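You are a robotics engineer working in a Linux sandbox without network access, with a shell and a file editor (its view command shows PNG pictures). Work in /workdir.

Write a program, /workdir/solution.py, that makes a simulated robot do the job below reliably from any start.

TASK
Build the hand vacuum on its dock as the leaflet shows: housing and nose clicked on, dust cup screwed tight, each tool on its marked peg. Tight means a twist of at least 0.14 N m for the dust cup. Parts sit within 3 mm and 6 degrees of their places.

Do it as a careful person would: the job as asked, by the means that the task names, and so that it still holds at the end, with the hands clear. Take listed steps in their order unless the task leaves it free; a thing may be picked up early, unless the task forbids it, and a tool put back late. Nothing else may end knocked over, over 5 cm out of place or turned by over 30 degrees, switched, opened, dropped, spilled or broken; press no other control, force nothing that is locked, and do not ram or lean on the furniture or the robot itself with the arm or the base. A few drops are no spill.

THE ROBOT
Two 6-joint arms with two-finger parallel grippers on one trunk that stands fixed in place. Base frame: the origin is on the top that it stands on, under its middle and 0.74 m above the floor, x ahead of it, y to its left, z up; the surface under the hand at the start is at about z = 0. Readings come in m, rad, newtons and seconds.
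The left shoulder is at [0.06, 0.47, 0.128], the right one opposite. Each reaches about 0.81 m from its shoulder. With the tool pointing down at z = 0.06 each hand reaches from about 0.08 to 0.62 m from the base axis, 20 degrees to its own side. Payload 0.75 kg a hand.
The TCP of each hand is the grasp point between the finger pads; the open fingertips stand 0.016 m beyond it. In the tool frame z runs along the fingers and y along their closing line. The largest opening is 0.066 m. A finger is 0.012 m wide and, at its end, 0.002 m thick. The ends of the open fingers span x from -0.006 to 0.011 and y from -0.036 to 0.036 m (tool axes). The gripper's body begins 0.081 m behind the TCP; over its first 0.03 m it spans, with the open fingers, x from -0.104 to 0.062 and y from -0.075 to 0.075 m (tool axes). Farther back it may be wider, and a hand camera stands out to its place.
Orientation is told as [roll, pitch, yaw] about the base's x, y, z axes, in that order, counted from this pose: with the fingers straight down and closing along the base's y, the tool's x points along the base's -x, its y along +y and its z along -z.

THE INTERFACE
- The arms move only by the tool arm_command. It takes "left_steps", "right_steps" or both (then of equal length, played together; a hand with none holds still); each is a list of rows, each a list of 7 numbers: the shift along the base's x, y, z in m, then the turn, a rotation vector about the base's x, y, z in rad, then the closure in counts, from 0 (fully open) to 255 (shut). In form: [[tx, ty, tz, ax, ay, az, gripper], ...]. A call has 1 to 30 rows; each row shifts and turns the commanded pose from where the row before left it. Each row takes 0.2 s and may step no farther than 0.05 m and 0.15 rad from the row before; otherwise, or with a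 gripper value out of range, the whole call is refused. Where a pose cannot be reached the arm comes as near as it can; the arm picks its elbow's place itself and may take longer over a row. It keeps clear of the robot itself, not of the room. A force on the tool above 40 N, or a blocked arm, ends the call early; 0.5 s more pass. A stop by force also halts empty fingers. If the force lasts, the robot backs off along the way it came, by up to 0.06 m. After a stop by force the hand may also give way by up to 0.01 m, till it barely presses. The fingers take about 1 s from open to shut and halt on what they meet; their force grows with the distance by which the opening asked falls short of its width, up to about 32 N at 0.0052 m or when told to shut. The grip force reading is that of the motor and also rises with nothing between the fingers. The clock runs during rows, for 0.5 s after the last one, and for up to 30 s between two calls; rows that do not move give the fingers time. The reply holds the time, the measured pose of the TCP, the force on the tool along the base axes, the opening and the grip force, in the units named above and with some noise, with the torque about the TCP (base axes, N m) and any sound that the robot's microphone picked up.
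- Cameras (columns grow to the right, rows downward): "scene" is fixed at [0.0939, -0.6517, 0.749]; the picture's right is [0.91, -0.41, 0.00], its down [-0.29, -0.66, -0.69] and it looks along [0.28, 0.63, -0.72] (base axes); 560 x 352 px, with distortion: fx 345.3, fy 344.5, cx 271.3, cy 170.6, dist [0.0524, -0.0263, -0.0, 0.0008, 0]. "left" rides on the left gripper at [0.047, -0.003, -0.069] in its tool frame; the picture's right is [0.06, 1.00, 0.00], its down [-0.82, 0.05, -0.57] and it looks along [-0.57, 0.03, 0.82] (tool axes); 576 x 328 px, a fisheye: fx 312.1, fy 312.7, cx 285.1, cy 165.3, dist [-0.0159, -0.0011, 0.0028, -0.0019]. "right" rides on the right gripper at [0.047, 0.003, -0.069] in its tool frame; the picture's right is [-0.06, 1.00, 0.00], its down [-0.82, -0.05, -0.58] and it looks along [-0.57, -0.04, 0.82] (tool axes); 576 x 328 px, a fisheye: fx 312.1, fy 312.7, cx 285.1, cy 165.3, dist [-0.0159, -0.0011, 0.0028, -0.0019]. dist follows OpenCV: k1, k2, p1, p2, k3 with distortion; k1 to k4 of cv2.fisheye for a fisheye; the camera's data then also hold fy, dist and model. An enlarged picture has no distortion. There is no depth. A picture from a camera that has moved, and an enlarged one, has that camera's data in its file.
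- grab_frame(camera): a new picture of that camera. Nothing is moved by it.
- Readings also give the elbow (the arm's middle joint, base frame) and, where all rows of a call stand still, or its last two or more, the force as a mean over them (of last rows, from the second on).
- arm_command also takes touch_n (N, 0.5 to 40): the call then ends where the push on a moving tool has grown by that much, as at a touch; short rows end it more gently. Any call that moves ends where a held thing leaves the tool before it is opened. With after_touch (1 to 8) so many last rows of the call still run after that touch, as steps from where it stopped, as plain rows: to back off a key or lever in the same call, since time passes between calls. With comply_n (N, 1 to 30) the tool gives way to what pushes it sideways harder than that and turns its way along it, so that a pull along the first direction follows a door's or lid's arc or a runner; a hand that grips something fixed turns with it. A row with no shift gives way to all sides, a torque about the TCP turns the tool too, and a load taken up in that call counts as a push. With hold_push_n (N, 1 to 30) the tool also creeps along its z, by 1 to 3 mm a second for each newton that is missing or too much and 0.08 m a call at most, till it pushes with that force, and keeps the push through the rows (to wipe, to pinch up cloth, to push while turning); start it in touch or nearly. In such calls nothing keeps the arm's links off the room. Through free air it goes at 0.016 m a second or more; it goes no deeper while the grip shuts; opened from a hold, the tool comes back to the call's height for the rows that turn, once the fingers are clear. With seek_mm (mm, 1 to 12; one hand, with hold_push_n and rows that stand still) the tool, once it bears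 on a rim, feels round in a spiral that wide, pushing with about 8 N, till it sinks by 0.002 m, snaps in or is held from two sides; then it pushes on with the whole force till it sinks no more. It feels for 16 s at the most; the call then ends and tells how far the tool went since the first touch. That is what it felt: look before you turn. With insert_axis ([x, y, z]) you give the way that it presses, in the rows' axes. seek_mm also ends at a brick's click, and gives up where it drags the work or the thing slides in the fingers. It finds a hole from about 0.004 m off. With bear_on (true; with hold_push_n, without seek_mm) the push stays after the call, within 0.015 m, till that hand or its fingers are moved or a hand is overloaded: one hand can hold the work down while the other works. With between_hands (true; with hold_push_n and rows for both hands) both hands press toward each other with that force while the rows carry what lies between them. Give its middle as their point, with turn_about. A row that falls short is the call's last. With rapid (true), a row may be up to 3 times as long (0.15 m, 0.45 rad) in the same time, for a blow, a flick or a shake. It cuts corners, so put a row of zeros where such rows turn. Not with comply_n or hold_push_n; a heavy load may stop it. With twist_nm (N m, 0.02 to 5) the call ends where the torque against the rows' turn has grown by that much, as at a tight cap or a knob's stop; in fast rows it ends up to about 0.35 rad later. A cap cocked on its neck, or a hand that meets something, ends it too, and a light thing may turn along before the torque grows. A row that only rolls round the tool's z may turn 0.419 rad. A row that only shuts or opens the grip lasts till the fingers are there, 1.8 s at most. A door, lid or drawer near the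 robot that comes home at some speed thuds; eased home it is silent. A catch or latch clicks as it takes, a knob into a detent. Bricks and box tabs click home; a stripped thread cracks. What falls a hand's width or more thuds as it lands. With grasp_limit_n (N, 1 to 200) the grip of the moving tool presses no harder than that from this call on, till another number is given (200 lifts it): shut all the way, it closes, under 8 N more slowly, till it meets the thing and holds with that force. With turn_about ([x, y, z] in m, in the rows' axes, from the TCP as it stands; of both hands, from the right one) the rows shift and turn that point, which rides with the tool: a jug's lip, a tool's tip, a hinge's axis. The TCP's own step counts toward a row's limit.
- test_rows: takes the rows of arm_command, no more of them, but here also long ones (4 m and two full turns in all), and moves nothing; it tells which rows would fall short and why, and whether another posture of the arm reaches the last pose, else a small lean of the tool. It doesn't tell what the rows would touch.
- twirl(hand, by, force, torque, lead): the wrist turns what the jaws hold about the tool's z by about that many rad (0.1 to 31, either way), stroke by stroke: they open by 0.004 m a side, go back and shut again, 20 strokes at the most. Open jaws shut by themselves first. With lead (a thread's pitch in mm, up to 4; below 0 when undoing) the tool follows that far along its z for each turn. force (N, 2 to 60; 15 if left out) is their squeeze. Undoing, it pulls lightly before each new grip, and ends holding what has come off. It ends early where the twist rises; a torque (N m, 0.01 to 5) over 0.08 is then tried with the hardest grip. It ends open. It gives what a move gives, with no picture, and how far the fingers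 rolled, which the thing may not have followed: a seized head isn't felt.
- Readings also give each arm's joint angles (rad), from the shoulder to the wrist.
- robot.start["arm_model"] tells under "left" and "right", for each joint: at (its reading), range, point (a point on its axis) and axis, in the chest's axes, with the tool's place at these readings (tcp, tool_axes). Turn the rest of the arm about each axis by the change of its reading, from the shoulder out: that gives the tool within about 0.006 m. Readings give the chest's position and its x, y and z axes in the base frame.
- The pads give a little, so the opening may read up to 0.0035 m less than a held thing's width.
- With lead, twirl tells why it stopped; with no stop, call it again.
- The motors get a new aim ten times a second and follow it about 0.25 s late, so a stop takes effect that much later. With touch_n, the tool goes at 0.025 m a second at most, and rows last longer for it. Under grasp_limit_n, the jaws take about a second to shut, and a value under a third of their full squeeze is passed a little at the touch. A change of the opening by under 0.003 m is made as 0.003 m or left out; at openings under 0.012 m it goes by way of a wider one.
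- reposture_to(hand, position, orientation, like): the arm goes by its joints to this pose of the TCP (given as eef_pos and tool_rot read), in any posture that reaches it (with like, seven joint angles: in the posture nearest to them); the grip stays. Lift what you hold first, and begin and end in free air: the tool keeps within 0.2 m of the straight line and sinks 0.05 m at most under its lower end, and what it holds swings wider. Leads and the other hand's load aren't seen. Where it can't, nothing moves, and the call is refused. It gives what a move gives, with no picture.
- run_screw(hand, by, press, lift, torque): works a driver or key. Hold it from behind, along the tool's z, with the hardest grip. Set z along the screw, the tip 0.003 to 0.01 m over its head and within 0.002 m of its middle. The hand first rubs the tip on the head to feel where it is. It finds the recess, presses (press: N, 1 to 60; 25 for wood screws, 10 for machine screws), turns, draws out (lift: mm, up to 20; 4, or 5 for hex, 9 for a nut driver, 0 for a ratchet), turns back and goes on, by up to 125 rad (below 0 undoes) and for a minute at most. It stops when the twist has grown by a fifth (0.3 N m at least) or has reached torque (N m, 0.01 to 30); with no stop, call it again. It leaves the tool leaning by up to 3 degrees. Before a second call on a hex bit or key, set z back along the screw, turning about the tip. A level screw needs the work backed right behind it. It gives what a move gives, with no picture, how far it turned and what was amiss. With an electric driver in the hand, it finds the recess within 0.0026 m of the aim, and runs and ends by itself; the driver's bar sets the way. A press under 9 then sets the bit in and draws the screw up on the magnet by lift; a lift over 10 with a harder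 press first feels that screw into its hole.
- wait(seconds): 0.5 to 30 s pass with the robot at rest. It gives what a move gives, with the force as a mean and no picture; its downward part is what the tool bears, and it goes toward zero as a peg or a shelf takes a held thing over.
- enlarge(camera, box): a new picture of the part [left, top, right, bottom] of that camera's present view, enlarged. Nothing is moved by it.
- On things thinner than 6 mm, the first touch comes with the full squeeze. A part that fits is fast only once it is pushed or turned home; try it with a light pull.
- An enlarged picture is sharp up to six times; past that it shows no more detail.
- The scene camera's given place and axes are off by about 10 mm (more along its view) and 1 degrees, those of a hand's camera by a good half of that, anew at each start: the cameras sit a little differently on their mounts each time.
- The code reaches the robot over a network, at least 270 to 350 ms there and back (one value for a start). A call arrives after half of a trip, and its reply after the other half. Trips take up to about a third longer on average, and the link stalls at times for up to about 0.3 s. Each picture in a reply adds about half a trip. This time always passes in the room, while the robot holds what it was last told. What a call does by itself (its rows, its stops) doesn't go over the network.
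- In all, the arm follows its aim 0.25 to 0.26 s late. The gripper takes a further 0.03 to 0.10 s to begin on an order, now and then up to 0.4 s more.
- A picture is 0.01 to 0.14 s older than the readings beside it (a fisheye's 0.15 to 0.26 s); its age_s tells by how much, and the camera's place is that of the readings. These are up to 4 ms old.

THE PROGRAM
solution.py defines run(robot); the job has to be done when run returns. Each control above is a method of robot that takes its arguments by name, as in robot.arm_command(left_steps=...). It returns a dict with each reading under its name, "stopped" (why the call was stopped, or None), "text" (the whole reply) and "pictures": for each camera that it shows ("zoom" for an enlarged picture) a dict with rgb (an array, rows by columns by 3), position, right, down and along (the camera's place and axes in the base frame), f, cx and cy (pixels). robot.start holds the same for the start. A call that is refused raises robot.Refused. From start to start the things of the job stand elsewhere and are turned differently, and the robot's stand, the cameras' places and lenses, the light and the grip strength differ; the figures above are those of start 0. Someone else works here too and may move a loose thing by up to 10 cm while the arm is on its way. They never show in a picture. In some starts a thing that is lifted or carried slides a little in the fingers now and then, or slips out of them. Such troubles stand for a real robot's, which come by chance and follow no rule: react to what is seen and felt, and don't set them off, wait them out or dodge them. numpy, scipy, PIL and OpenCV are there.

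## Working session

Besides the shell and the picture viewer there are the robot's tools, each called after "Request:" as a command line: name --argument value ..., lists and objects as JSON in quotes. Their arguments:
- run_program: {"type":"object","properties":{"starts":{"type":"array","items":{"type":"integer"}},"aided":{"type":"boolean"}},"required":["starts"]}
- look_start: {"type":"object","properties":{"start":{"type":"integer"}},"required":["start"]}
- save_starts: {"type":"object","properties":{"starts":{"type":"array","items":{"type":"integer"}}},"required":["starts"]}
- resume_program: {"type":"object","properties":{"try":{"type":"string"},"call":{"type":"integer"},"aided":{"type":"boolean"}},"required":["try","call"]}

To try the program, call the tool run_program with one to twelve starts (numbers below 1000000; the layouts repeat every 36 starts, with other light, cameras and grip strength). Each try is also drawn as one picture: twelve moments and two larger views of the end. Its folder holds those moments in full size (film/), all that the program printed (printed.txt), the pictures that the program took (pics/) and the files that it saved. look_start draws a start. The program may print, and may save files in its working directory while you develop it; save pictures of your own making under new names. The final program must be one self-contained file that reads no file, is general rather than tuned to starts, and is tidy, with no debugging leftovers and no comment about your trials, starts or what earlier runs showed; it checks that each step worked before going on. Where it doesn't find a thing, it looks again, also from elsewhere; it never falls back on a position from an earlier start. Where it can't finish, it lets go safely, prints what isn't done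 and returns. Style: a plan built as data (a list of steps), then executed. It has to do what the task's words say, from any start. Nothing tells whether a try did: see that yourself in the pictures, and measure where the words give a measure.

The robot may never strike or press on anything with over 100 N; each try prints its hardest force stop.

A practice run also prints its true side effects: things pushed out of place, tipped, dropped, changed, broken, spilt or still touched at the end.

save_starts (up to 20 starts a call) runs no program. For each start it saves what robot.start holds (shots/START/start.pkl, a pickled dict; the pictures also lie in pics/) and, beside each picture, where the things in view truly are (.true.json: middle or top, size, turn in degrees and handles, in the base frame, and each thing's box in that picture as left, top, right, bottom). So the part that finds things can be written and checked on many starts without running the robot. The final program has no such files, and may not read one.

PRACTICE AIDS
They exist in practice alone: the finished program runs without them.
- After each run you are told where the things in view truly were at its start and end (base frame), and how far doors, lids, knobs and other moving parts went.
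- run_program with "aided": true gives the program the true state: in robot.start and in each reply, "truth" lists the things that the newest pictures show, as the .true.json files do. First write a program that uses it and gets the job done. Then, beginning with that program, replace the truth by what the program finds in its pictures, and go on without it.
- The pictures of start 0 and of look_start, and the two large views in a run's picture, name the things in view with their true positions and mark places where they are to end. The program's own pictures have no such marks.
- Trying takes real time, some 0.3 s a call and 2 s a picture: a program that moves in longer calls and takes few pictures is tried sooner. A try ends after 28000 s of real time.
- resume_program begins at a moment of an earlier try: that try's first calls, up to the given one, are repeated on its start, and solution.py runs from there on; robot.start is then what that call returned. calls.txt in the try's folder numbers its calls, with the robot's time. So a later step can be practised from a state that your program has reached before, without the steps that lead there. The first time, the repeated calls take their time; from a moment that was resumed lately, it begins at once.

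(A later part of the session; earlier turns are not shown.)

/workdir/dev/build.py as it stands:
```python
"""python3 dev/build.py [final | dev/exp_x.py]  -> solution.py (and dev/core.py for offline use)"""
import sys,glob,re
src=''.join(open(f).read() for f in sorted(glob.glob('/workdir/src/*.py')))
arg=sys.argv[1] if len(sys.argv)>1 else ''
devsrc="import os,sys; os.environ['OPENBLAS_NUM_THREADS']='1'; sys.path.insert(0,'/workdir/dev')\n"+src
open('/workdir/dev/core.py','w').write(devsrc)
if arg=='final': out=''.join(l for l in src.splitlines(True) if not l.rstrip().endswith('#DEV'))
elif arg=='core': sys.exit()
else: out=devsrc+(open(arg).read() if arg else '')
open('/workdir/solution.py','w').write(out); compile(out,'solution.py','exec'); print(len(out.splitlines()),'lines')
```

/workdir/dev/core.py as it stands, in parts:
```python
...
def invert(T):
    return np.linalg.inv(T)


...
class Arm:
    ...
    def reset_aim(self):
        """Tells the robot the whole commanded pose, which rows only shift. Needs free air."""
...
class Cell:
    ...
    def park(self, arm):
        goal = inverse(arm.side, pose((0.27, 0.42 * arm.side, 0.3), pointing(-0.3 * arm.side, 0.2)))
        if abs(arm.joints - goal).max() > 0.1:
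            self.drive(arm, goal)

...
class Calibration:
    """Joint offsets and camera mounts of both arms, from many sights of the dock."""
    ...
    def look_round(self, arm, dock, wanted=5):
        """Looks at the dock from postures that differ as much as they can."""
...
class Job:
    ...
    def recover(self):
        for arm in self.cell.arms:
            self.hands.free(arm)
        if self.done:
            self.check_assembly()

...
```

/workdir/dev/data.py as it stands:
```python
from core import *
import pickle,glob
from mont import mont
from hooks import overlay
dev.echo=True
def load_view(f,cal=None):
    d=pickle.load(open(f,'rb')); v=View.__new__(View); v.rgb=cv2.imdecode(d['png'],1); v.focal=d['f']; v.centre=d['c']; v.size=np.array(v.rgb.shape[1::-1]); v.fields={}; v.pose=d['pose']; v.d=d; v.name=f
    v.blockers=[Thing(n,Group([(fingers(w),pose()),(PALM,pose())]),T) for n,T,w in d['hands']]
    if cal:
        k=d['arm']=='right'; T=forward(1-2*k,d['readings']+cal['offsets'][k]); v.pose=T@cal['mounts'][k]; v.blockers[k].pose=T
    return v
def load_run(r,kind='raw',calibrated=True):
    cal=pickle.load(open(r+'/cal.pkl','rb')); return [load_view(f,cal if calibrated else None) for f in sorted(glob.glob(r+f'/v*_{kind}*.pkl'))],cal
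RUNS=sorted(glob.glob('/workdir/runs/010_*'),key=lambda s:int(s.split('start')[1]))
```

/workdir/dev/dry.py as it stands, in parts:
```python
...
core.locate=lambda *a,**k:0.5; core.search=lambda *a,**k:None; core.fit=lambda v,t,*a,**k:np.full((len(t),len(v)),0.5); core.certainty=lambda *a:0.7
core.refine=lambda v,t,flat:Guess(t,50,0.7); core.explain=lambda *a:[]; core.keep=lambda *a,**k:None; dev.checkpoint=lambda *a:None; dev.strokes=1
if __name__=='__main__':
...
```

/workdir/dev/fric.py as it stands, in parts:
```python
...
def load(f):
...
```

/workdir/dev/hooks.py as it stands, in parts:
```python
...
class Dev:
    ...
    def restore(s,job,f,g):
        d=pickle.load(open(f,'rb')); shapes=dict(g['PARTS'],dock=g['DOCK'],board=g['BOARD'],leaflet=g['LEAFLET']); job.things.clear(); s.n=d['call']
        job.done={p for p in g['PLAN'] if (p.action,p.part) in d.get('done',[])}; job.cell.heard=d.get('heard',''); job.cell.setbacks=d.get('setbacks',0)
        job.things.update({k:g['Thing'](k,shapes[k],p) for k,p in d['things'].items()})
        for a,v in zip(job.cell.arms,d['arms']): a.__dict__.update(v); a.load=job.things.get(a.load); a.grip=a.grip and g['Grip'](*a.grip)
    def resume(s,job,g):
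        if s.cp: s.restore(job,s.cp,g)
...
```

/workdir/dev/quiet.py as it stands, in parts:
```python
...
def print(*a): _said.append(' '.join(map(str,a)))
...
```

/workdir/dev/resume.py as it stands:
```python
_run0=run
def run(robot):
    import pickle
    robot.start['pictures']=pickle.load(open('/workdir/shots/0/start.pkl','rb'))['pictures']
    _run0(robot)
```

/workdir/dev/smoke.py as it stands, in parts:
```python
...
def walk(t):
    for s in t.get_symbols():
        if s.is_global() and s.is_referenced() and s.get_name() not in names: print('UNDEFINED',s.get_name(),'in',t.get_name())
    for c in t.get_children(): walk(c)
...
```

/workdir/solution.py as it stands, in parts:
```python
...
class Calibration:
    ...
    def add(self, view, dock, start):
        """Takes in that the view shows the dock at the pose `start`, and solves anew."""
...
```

```bash
cd /workdir; ls runs | tail -30; ls runs/031_start240 | head -20; cat runs/031_start240/printed.txt; sed -n 355,400p runs/031_start240/calls.txt | cut -c1-200
```

```text
028_start188
028_start194
028_start195
028_start199
029_start188
030_start201
030_start202
030_start204
030_start209
030_start211
030_start212
030_start215
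030_start220
030_start221
030_start224
030_start226
030_start227
031_start233
031_start234
031_start236
031_start239
031_start240
031_start243
031_start245
031_start247
031_start248
031_start257
031_start260
031_start263
032_start0
calls.txt
film
film.png
pics
printed.txt
solution.py
Done: find the dock and the parts
Done: keep the parts from rolling off the board
Setback: the left arm was stopped: stopped in row 6 (left hand): the held thing left the tool; the commanded pose is now the measured one
Setback: the left arm was stopped: stopped in row 8 (left hand): the held thing left the tool; the commanded pose is now the measured one
Setback: the battery handle is not in the fingers as it was taken
Done: put the battery handle on the dock
Done: put the fan motor on the battery handle
Done: put the motor housing on the battery handle
Done: click the motor housing home
Done: put the foam filter on the motor housing
Done: put the pleated filter on the motor housing
Setback: the left arm was stopped: stopped in row 5 (left hand): the held thing left the tool; the commanded pose is now the measured one
Setback: the mesh shroud is nowhere to be seen
Setback: the mesh shroud is nowhere to be seen
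Setback: the mesh shroud is nowhere to be seen
Setback: the mesh shroud is nowhere to be seen
Setback: the mesh shroud is nowhere to be seen
Setback: the mesh shroud is nowhere to be seen
Setback: the mesh shroud is nowhere to be seen
Setback: the mesh shroud is nowhere to be seen
Setback: the mesh shroud is nowhere to be seen
Setback: the mesh shroud is nowhere to be seen
Setback: the mesh shroud is nowhere to be seen
Setback: the mesh shroud is nowhere to be seen
Not done: put the mesh shroud on the motor housing
Not done: put the dust cup on the motor housing
Not done: screw the dust cup tight
Not done: put the nose cone on the dust cup
Not done: click the nose cone home
Not done: put the slot nozzle on the dock
Not done: put the dusting brush on the dock
Not done: put the wide nozzle on the dock
Not done: look over the work
355 752.5 s enlarge
356 755.2 s arm_command
357 755.6 s enlarge
358 758.1 s arm_command
359 758.6 s enlarge
360 761.8 s arm_command
361 763.7 s arm_command
362 764.0 s enlarge
363 766.1 s arm_command
364 766.4 s enlarge
365 769.1 s arm_command
366 769.4 s enlarge
367 771.5 s arm_command
368 771.8 s enlarge
369 774.2 s arm_command
370 774.5 s enlarge
371 777.0 s arm_command
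372 777.4 s enlarge
373 780.5 s arm_command
374 782.2 s arm_command
375 782.6 s enlarge
376 784.8 s arm_command
377 785.2 s enlarge
378 788.3 s arm_command
379 788.6 s enlarge
380 790.9 s arm_command
381 791.2 s enlarge
382 793.9 s arm_command
383 794.2 s enlarge
384 796.9 s arm_command
385 797.3 s enlarge
386 800.2 s arm_command
387 802.0 s arm_command
388 802.3 s enlarge
389 804.3 s arm_command
390 804.7 s enlarge
391 807.4 s arm_command
392 807.7 s enlarge
393 809.9 s arm_command
394 810.4 s enlarge
395 812.6 s arm_command
396 813.0 s enlarge
397 815.2 s arm_command
398 815.6 s enlarge
399 817.4 s arm_command
400 817.8 s enlarge
```

```bash
cd /workdir/dev; timeout 550 python3 dry.py 0 5 14 24 2>&1 | tail -8; ls ../runs/030_start204/cp_*; cat quiet.py
```

```text
                ~~~~~~~~~~~~~^^^^^^^^^^^^^
  File "/workdir/dev/core.py", line 1856, in close_up
    align_mouth(view, thing)
    ~~~~~~~~~~~^^^^^^^^^^^^^
  File "/workdir/dev/core.py", line 770, in align_mouth
    grey = sample(view.rgb.astype(np.float32), view.project(carry(thing.pose, spots))).sum(2)
                  ^^^^^^^^
AttributeError: 'V' object has no attribute 'rgb'
../runs/030_start204/cp_click_motor_housing.pkl
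../runs/030_start204/cp_click_nose_cone.pkl
../runs/030_start204/cp_put_battery_handle.pkl
../runs/030_start204/cp_put_dust_cup.pkl
../runs/030_start204/cp_put_dusting_brush.pkl
../runs/030_start204/cp_put_fan_motor.pkl
../runs/030_start204/cp_put_foam_filter.pkl
../runs/030_start204/cp_put_foam_filter_1.pkl
../runs/030_start204/cp_put_mesh_shroud.pkl
../runs/030_start204/cp_put_mesh_shroud_2.pkl
../runs/030_start204/cp_put_motor_housing.pkl
../runs/030_start204/cp_put_nose_cone.pkl
../runs/030_start204/cp_put_pleated_filter.pkl
../runs/030_start204/cp_put_slot_nozzle.pkl
../runs/030_start204/cp_put_wide_nozzle.pkl
../runs/030_start204/cp_review.pkl
../runs/030_start204/cp_screw_dust_cup.pkl
../runs/030_start204/cp_secure.pkl
../runs/030_start204/cp_survey.pkl
import builtins
_said=[]
def print(*a): _said.append(' '.join(map(str,a)))
_run=run
def run(robot):
    try: _run(robot)
    except SystemError: pass
    except Exception as e: _said.append("CRASH %r"%e)
    left=[s[10:] for s in _said if s.startswith('Not done')]
    builtins.print('LEFT',len(left),left[:1],[s[9:70] if s.startswith('Set') else s for s in _said if not s.startswith(('Done','Not done'))])
```

```bash
cd /workdir/dev; sed -i 's/^core.refine=lambda v,t,flat/core.align_mouth=lambda *a:None; core.refine=lambda v,t,flat/' dry.py; timeout 550 python3 dry.py 0 5 14 24 2>&1 | tail -8
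cat > /workdir/dev/exp_d.py <<'EOF'
dev.most = 6
exec(open('/workdir/dev/resume.py').read())
def _resume(job, g):
    dev.restore(job, '/workdir/runs/030_start204/cp_put_mesh_shroud.pkl', g)
    cell = job.cell
    for arm in cell.arms:
        arm.offsets, arm.mount, arm.aim, arm.aim_known = np.zeros(6), arm.given_mount, arm.readings, False
        arm.closure, arm.grip, arm.load = 0, None, None
        arm.way, arm.trim = np.zeros(6), np.zeros(6)
        arm.reset_aim()
    for arm in cell.arms: cell.park(arm)
    dock = job.things['dock']; old = dock.pose
    cal = Calibration(cell)
    for arm in cell.arms: cal.look_round(arm, dock)
    shift = dock.pose @ invert(old)
    for k, t in job.things.items():
        if k != 'dock': t.pose = shift @ t.pose
    cell.setbacks = 4
    job.recover()
dev.resume = _resume
dev.stop_at = ('put', 'dust cup')
EOF
cd /workdir; python3 dev/build.py dev/exp_d.py; python3 - <<'EOF'
import pickle
d=pickle.load(open('/workdir/runs/030_start204/cp_put_mesh_shroud.pkl','rb'))
print(d['done']); print({k:v[:3,3].round(3).tolist() for k,v in d['things'].items()}); print(d['arms'][0].keys())
EOF
grep -n "" runs/031_start240/calls.txt | sed -n 290,356p | grep -v "arm_command\|enlarge"
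```

```text
0 {} batt:l30(0.0) fan :l30(0.1) moto:l60(0.2)[r15 0.1] foam:l45(0.7) plea:l105>l45(0.5) mesh:r30(0.0) dust:r75(0.8)[l75 0.1][r30 by 120 0.8] nose:r30(0.0)[r25 0.1] slot:r30(0.3) dust:r45(0.4) wide:r30(0.4) | left 0 cpu 16 s, robot 751 s, 109 pics
5 {'motor housing': 13}l52> batt:l52(0.1) fan :l30(0.2) moto:l30(0.0)[l15 0.1] foam:l15(0.6) plea:l30(0.1) mesh:r75(0.9) dust:r45(0.2)[r90 0.1][l15 by 120 0.7] nose:r45(0.0)[l25 0.1] slot:r45(0.1) dust:r30(0.0) wide:r30(0.0) | left 0 cpu 14 s, robot 727 s, 109 pics
14 {'dust cup': 5}r75> batt:l45(0.1) fan :l30(0.3) moto:l60(0.2)[r15 0.1] foam:l45(0.7) plea:l45(0.0) mesh:r30(0.0) dust:r45(0.1)[l75 0.1][r15 by 120 0.8] nose:r30(0.0)[r15 0.1] slot:r45(0.1) dust:r0(0.3) wide:r15(0.1) | left 0 cpu 20 s, robot 774 s, 109 pics
24 {} batt:l30(0.0) fan :l30(0.0) moto:l52(0.1)[l15 0.1] foam:r15(0.7) plea:l30(0.0) mesh:l30(0.0) dust:r52(0.1)[r75 0.1][l15 by 120 0.8] nose:r30(0.0)[l15 0.1] slot:r45(0.1) dust:r30(0.0) wide:r30(0.0) | left 0 cpu 13 s, robot 698 s, 104 pics
2468 lines
[('survey', ''), ('secure', ''), ('put', 'foam filter'), ('put', 'motor housing'), ('click', 'motor housing'), ('put', 'pleated filter'), ('put', 'fan motor'), ('put', 'battery handle')]
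{'board': [0.338, -0.034, 0.0], 'dock': [0.321, -0.033, 0.013], 'leaflet': [0.622, -0.018, 0.0], 'dust cup': [0.195, -0.326, 0.034], 'wide nozzle': [0.326, -0.265, 0.01], 'dusting brush': [0.409, -0.317, 0.01], 'mesh shroud': [0.212, -0.124, 0.011], 'nose cone': [0.509, -0.397, 0.008], 'slot nozzle': [0.483, -0.094, 0.012], 'battery handle': [0.321, 0.032, 0.029], 'fan motor': [0.321, 0.032, 0.087], 'motor housing': [0.321, 0.032, 0.087], 'foam filter': [0.321, 0.032, 0.135], 'pleated filter': [0.321, 0.032, 0.157]}
dict_keys(['name', 'side', 'lens', 'offsets', 'mount', 'given_mount', 'aim', 'aim_known', 'way', 'trim', 'closure', 'grip', 'load', 'grasp', 'claimed'])
301:301 626.7 s reposture_to
319:319 667.7 s wait
322:322 673.1 s reposture_to
324:324 678.3 s reposture_to
```

Request:
resume_program --try "031_start240" --call 375

```text
start 240: the program crashed; ended at 1080 s after 120 calls; force stops 0; side effects: none; picture: runs/033_start240/film.png
truly, at the start (base frame, m): charging dock middle [0.315, -0.03, 0.029], turned -90.0 degrees; battery handle middle [0.184, 0.218, 0.047], turned -45.0 degrees; fan motor middle [0.208, 0.021, 0.032], turned 72.0 degrees; foam filter middle [0.444, -0.023, 0.023], turned 70.0 degrees; pleated filter middle [0.411, 0.289, 0.03], turned -124.0 degrees; mesh shroud middle [0.207, -0.119, 0.038], turned -122.0 degrees; slot nozzle middle [0.477, -0.09, 0.055], turned -22.0 degrees; dusting brush middle [0.402, -0.312, 0.038], turned 118.0 degrees; wide nozzle middle [0.32, -0.261, 0.041], turned -173.0 degrees; motor housing middle [0.328, 0.203, 0.037], turned 35.0 degrees; dust cup middle [0.23, -0.334, 0.037], turned -18.0 degrees; nose cone middle [0.51, -0.392, 0.026], turned 89.0 degrees; hand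 vacuum board middle [0.335, -0.03, 0.006], turned -90.0 degrees; hand vacuum leaflet middle [0.612, -0.015, 0.133], turned -90.0 degrees
truly, at the end (base frame, m): charging dock middle [0.315, -0.03, 0.029], turned -90.0 degrees; battery handle middle [0.315, 0.035, 0.063], turned -65.0 degrees; fan motor middle [0.316, 0.035, 0.106], turned 52.0 degrees; foam filter middle [0.316, 0.034, 0.145], turned 59.0 degrees; pleated filter middle [0.315, 0.034, 0.174], turned -164.0 degrees; mesh shroud middle [0.316, 0.035, 0.172], turned 46.0 degrees; slot nozzle middle [0.477, -0.09, 0.055], turned -22.0 degrees; dusting brush middle [0.402, -0.312, 0.038], turned 118.0 degrees; wide nozzle middle [0.32, -0.261, 0.041], turned -173.0 degrees; motor housing middle [0.315, 0.035, 0.127], turned 59.0 degrees; dust cup middle [0.228, -0.341, 0.037], turned -108.0 degrees; nose cone middle [0.509, -0.392, 0.026], turned 88.0 degrees
Done: put the mesh shroud on the motor housing
Not done: put the dust cup on the motor housing
Not done: screw the dust cup tight
Not done: put the nose cone on the dust cup
Not done: click the nose cone home
Not done: put the slot nozzle on the dock
Not done: put the dusting brush on the dock
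Not done: put the wide nozzle on the dock
Not done: look over the work
Traceback (most recent call last):
  File "<string>", line 5, in run
  File "solution.py", line 2442, in run
    job.carry_out()
    ~~~~~~~~~~~~~^^
  File "solution.py", line 2197, in carry_out
    log('=====', step); dev.checkpoint(self, step)  #DEV
                        ~~~~~~~~~~~~~~^^^^^^^^^^^^
  File "/workdir/dev/hooks.py", line 40, in checkpoint
    if s.stop_at==(step.action,step.part): raise KeyboardInterrupt('planned stop') if 0 else SystemError('planned stop')
                                           ^^^^^^^^^^^^^^^^^^^^^^^^^^^^^^^^^^^^^^^^^^^^^^^^^^^^^^^^^^^^^^^^^^^^^^^^^^^^^
SystemError: planned stop
```

```bash
cd /workdir; grep -v "follow\|kept\|checkpoint\|  spot\|stops so far\|settle\|calib\|sink" runs/033_start240/log.txt | cut -c1-220 | tail -50
```

```text
 330   893   10 look mesh shroud [('nose', 4, 0.08, 175), ('nose', 3, 0.08, 135), ('nose', 1, 0.03, 139), ('nose', 0, 0.02, 132), ('mesh', -5, -0.14, 28), ('mesh', -5, -0.14, 87)]
 330   893   10   fit [[0.04 0.06]] [ 0.2632 -0.08    0.0373] 175.3
 334   905   13 search mesh shroud None [(array([0.0755, 0.0035, 0.0185]), np.float64(0.43522792063911153))]
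 339   920   13 look mesh shroud [('mesh', 24, 0.52, 90), ('mesh', 24, 0.52, 90), ('mesh', 23, 0.51, 88), ('mesh', 13, 0.33, 90), ('mesh', 12, 0.31, 90), ('mesh', -3, -0.07, 180)]
 339   920   13   fit [[0.42 0.43]] [0.0774 0.0048 0.0224] 88.9
 339   920   17     right [ 0.0753 -0.03    0.004 ] [0.3827 0.9239 0.    ] 3.95 [-0.383   0.6634 -0.6428]
 339   920   18     right [ 0.0867 -0.0272  0.004 ] [0. 1. 0.] 6.81 [-0.383   0.6634 -0.6428]
 339   920   18     right [ 0.0774 -0.0292  0.004 ] [0. 1. 0.] 6.33 [-0.383   0.6634 -0.6428]
 339   920   18     left [0.0684 0.0368 0.004 ] [-0. -1.  0.] 5.05 [-0.5868 -0.4924 -0.6428]
 339   920   18     left [0.0774 0.0388 0.004 ] [-0. -1.  0.] 4.28 [-0.5868 -0.4924 -0.6428]
 339   920   18     left [0.0648 0.0353 0.004 ] [ 0.3827 -0.9239  0.    ] 4.46 [-0.383  -0.6634 -0.6428]
 339   920   18     left [0.0735 0.0378 0.004 ] [ 0.3827 -0.9239  0.    ] 3.71 [-0.383  -0.6634 -0.6428]
 339   920   18     left [0.0628 0.0354 0.004 ] [ 0.7071 -0.7071  0.    ] 3.17 [-0.5868 -0.4924 -0.6428]
 339   920   18     left [0.0643 0.0357 0.004 ] [ 0.9239 -0.3827  0.    ] 3.93 [-0.5868 -0.4924 -0.6428]
 339   920   18 shove 3.17 left [0.0659 0.0407 0.0219] [ 0.1084 -0.0018  0.0219] [-0.5868 -0.4924 -0.6428]
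 351   963   19 look mesh shroud [('mesh', 21, 0.51, 90), ('mesh', 20, 0.49, 90), ('mesh', 16, 0.36, 90), ('mesh', 15, 0.35, 90), ('mesh', 3, 0.07, 90), ('mesh', 0, 0.02, 90)]
 351   963   19   fit [[0.54 0.47]] [ 0.0878 -0.0279  0.0208] 89.8
 351   963   22 plan 6.23 left tilt 135 [0.233  0.3025 0.0319]
 355   977   22 reach mesh shroud left score 0.41 share 0.48 [ 1.2  2.9  1.4 -0.2  0.2 -0.1]
 358   984   22   shut 0.0416 for 0.043000000000000003 29.8
 360   986   22   in hand 0.4 moved [-0.6 -0.3 -0.3  0.1 -0.3 -0.1] width 0.0416
 360   986   22   over 0.82
 362   991   22   in hand 0.43 moved [-0. -0. -0.  0.  0. -0.] width 0.0416
 368  1002   22   !! reset left
 373  1015   23 look mesh shroud [('mesh', 32, 0.7, 91), ('mesh', 32, 0.7, 90), ('mesh', 32, 0.69, 90), ('mesh', 20, 0.47, 86), ('mesh', 20, 0.46, 86), ('mesh', 4, 0.11, 72)]
 373  1015   23   fit [[0.4  0.44]] [0.2182 0.2792 0.0338] 89.4
 373  1015   23 plan 0.57 left tilt 52 direct
 376  1023   23 reach mesh shroud left score 0.39 share 0.53 [-1.3 -1.4 -0.1  0.2 -0.1 -0.1]
 381  1033   23   shut 0.0411 for 0.043000000000000003 30.2
 383  1035   23   in hand 0.42 moved [ 1.9 -0.2 -1.1  0.   0.  -0. ] width 0.0411
 383  1035   23   over 0.09
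 389  1051   24   in hand 0.43 moved [ 0.1  0.  -0.1 -0.  -0.2  0. ] width 0.0411
 389  1051   24   compare [[0.43, 0.59], [0.49, 0.4]] base moved [-0.8 -0.8  0.1] lean 0.3
 389  1051   24    error [ 1.4  2.  55.2] lean 0.4 yaw -59.9
 396  1066   25   short 1.1 
 400  1069   25   compare [[0.52, 0.57], [0.31, 0.5]] base moved [0.7 1.  1.1] lean 0.1
 400  1069   25    error [ 0.4 -0.3 -0.6] lean 0.0 yaw -60.2
 400  1069   25 ===== put the dust cup on the motor housing
 400  1069   25 peak MB 424
 400  1069   25 Traceback (most recent call last):
  File "solution.py", line 2442, in run
    job.carry_out()
    ~~~~~~~~~~~~~^^
  File "solution.py", line 2197, in carry_out
                        ~~~~~~~~~~~~~~^^^^^^^^^^^^
    if s.stop_at==(step.action,step.part): raise KeyboardInterrupt('planned stop') if 0 else SystemError('planned stop')
                                           ^^^^^^^^^^^^^^^^^^^^^^^^^^^^^^^^^^^^^^^^^^^^^^^^^^^^^^^^^^^^^^^^^^^^^^^^^^^^^
SystemError: planned stop

 400  1069   25   !! reset left
```

View /workdir/runs/033_start240/film.png

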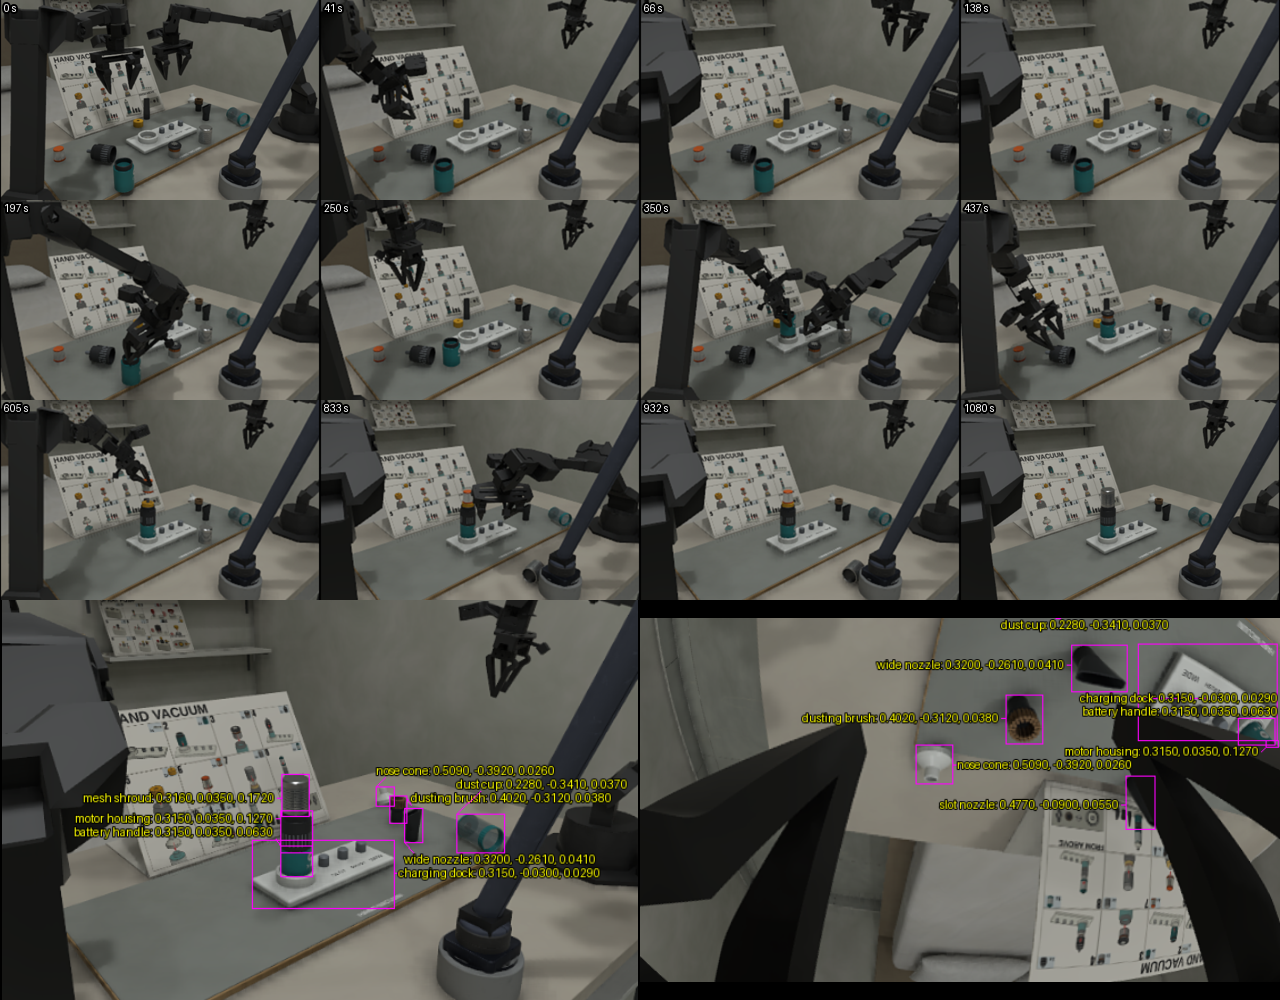

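```bash
cd /workdir; python3 dev/build.py final; grep -n "DEV\|log(\|keep(\|dev\.\|open(\|pickle" solution.py; awk 'length>119{print FILENAME": "FNR}' solution.py; python3 -m pyflakes solution.py 2>&1 | head; python3 - <<'EOF'
import ast,re,collections
src=open('/workdir/solution.py').read(); t=ast.parse(src)
words=collections.Counter(re.findall(r'[A-Za-z_]\w*',src))
names=set()
for n in ast.walk(t):
    if isinstance(n,(ast.FunctionDef,ast.ClassDef)): names.add(n.name)
    if isinstance(n,ast.Name) and isinstance(n.ctx,ast.Store): names.add(n.id)
    if isinstance(n,ast.alias): names.add(n.asname or n.name)
print('used once:',[n for n in names if words[n]==1])
for f in ast.walk(t):
    if isinstance(f,ast.FunctionDef):
        st={n.id for n in ast.walk(f) if isinstance(n,ast.Name) and isinstance(n.ctx,ast.Store)}|{a.arg for a in f.args.args}
        ld={n.id for n in ast.walk(f) if isinstance(n,ast.Name) and isinstance(n.ctx,ast.Load)}
        u=st-ld-{'_','self'}
        if u: print(f.name,u)
EOF
grep -n "#" solution.py | grep -iv "^[0-9]*:# ---" | grep -i "start\|run \|trial\|try\|earlier" ; cd /tmp && python3 -c "
import runpy,time; t=time.time(); runpy.run_path('/workdir/solution.py'); print('import ok',round(time.time()-t,1))"; cp /workdir/solution.py /workdir/tmp/final_v3.py
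```

```text
2392 lines
570:        image = cv2.GaussianBlur(np.log(self.rgb.astype(np.float32) + 25), (0, 0), 1.0)
610:        image = cv2.GaussianBlur(np.log(self.rgb.astype(np.float32) + 8), (0, 0), 1.0)[::2, ::2]
python3.13: No module named pyflakes
used once: ['__str__']
edges {'eye'}
survey {'step'}
secure {'step'}
import ok 0.8
```

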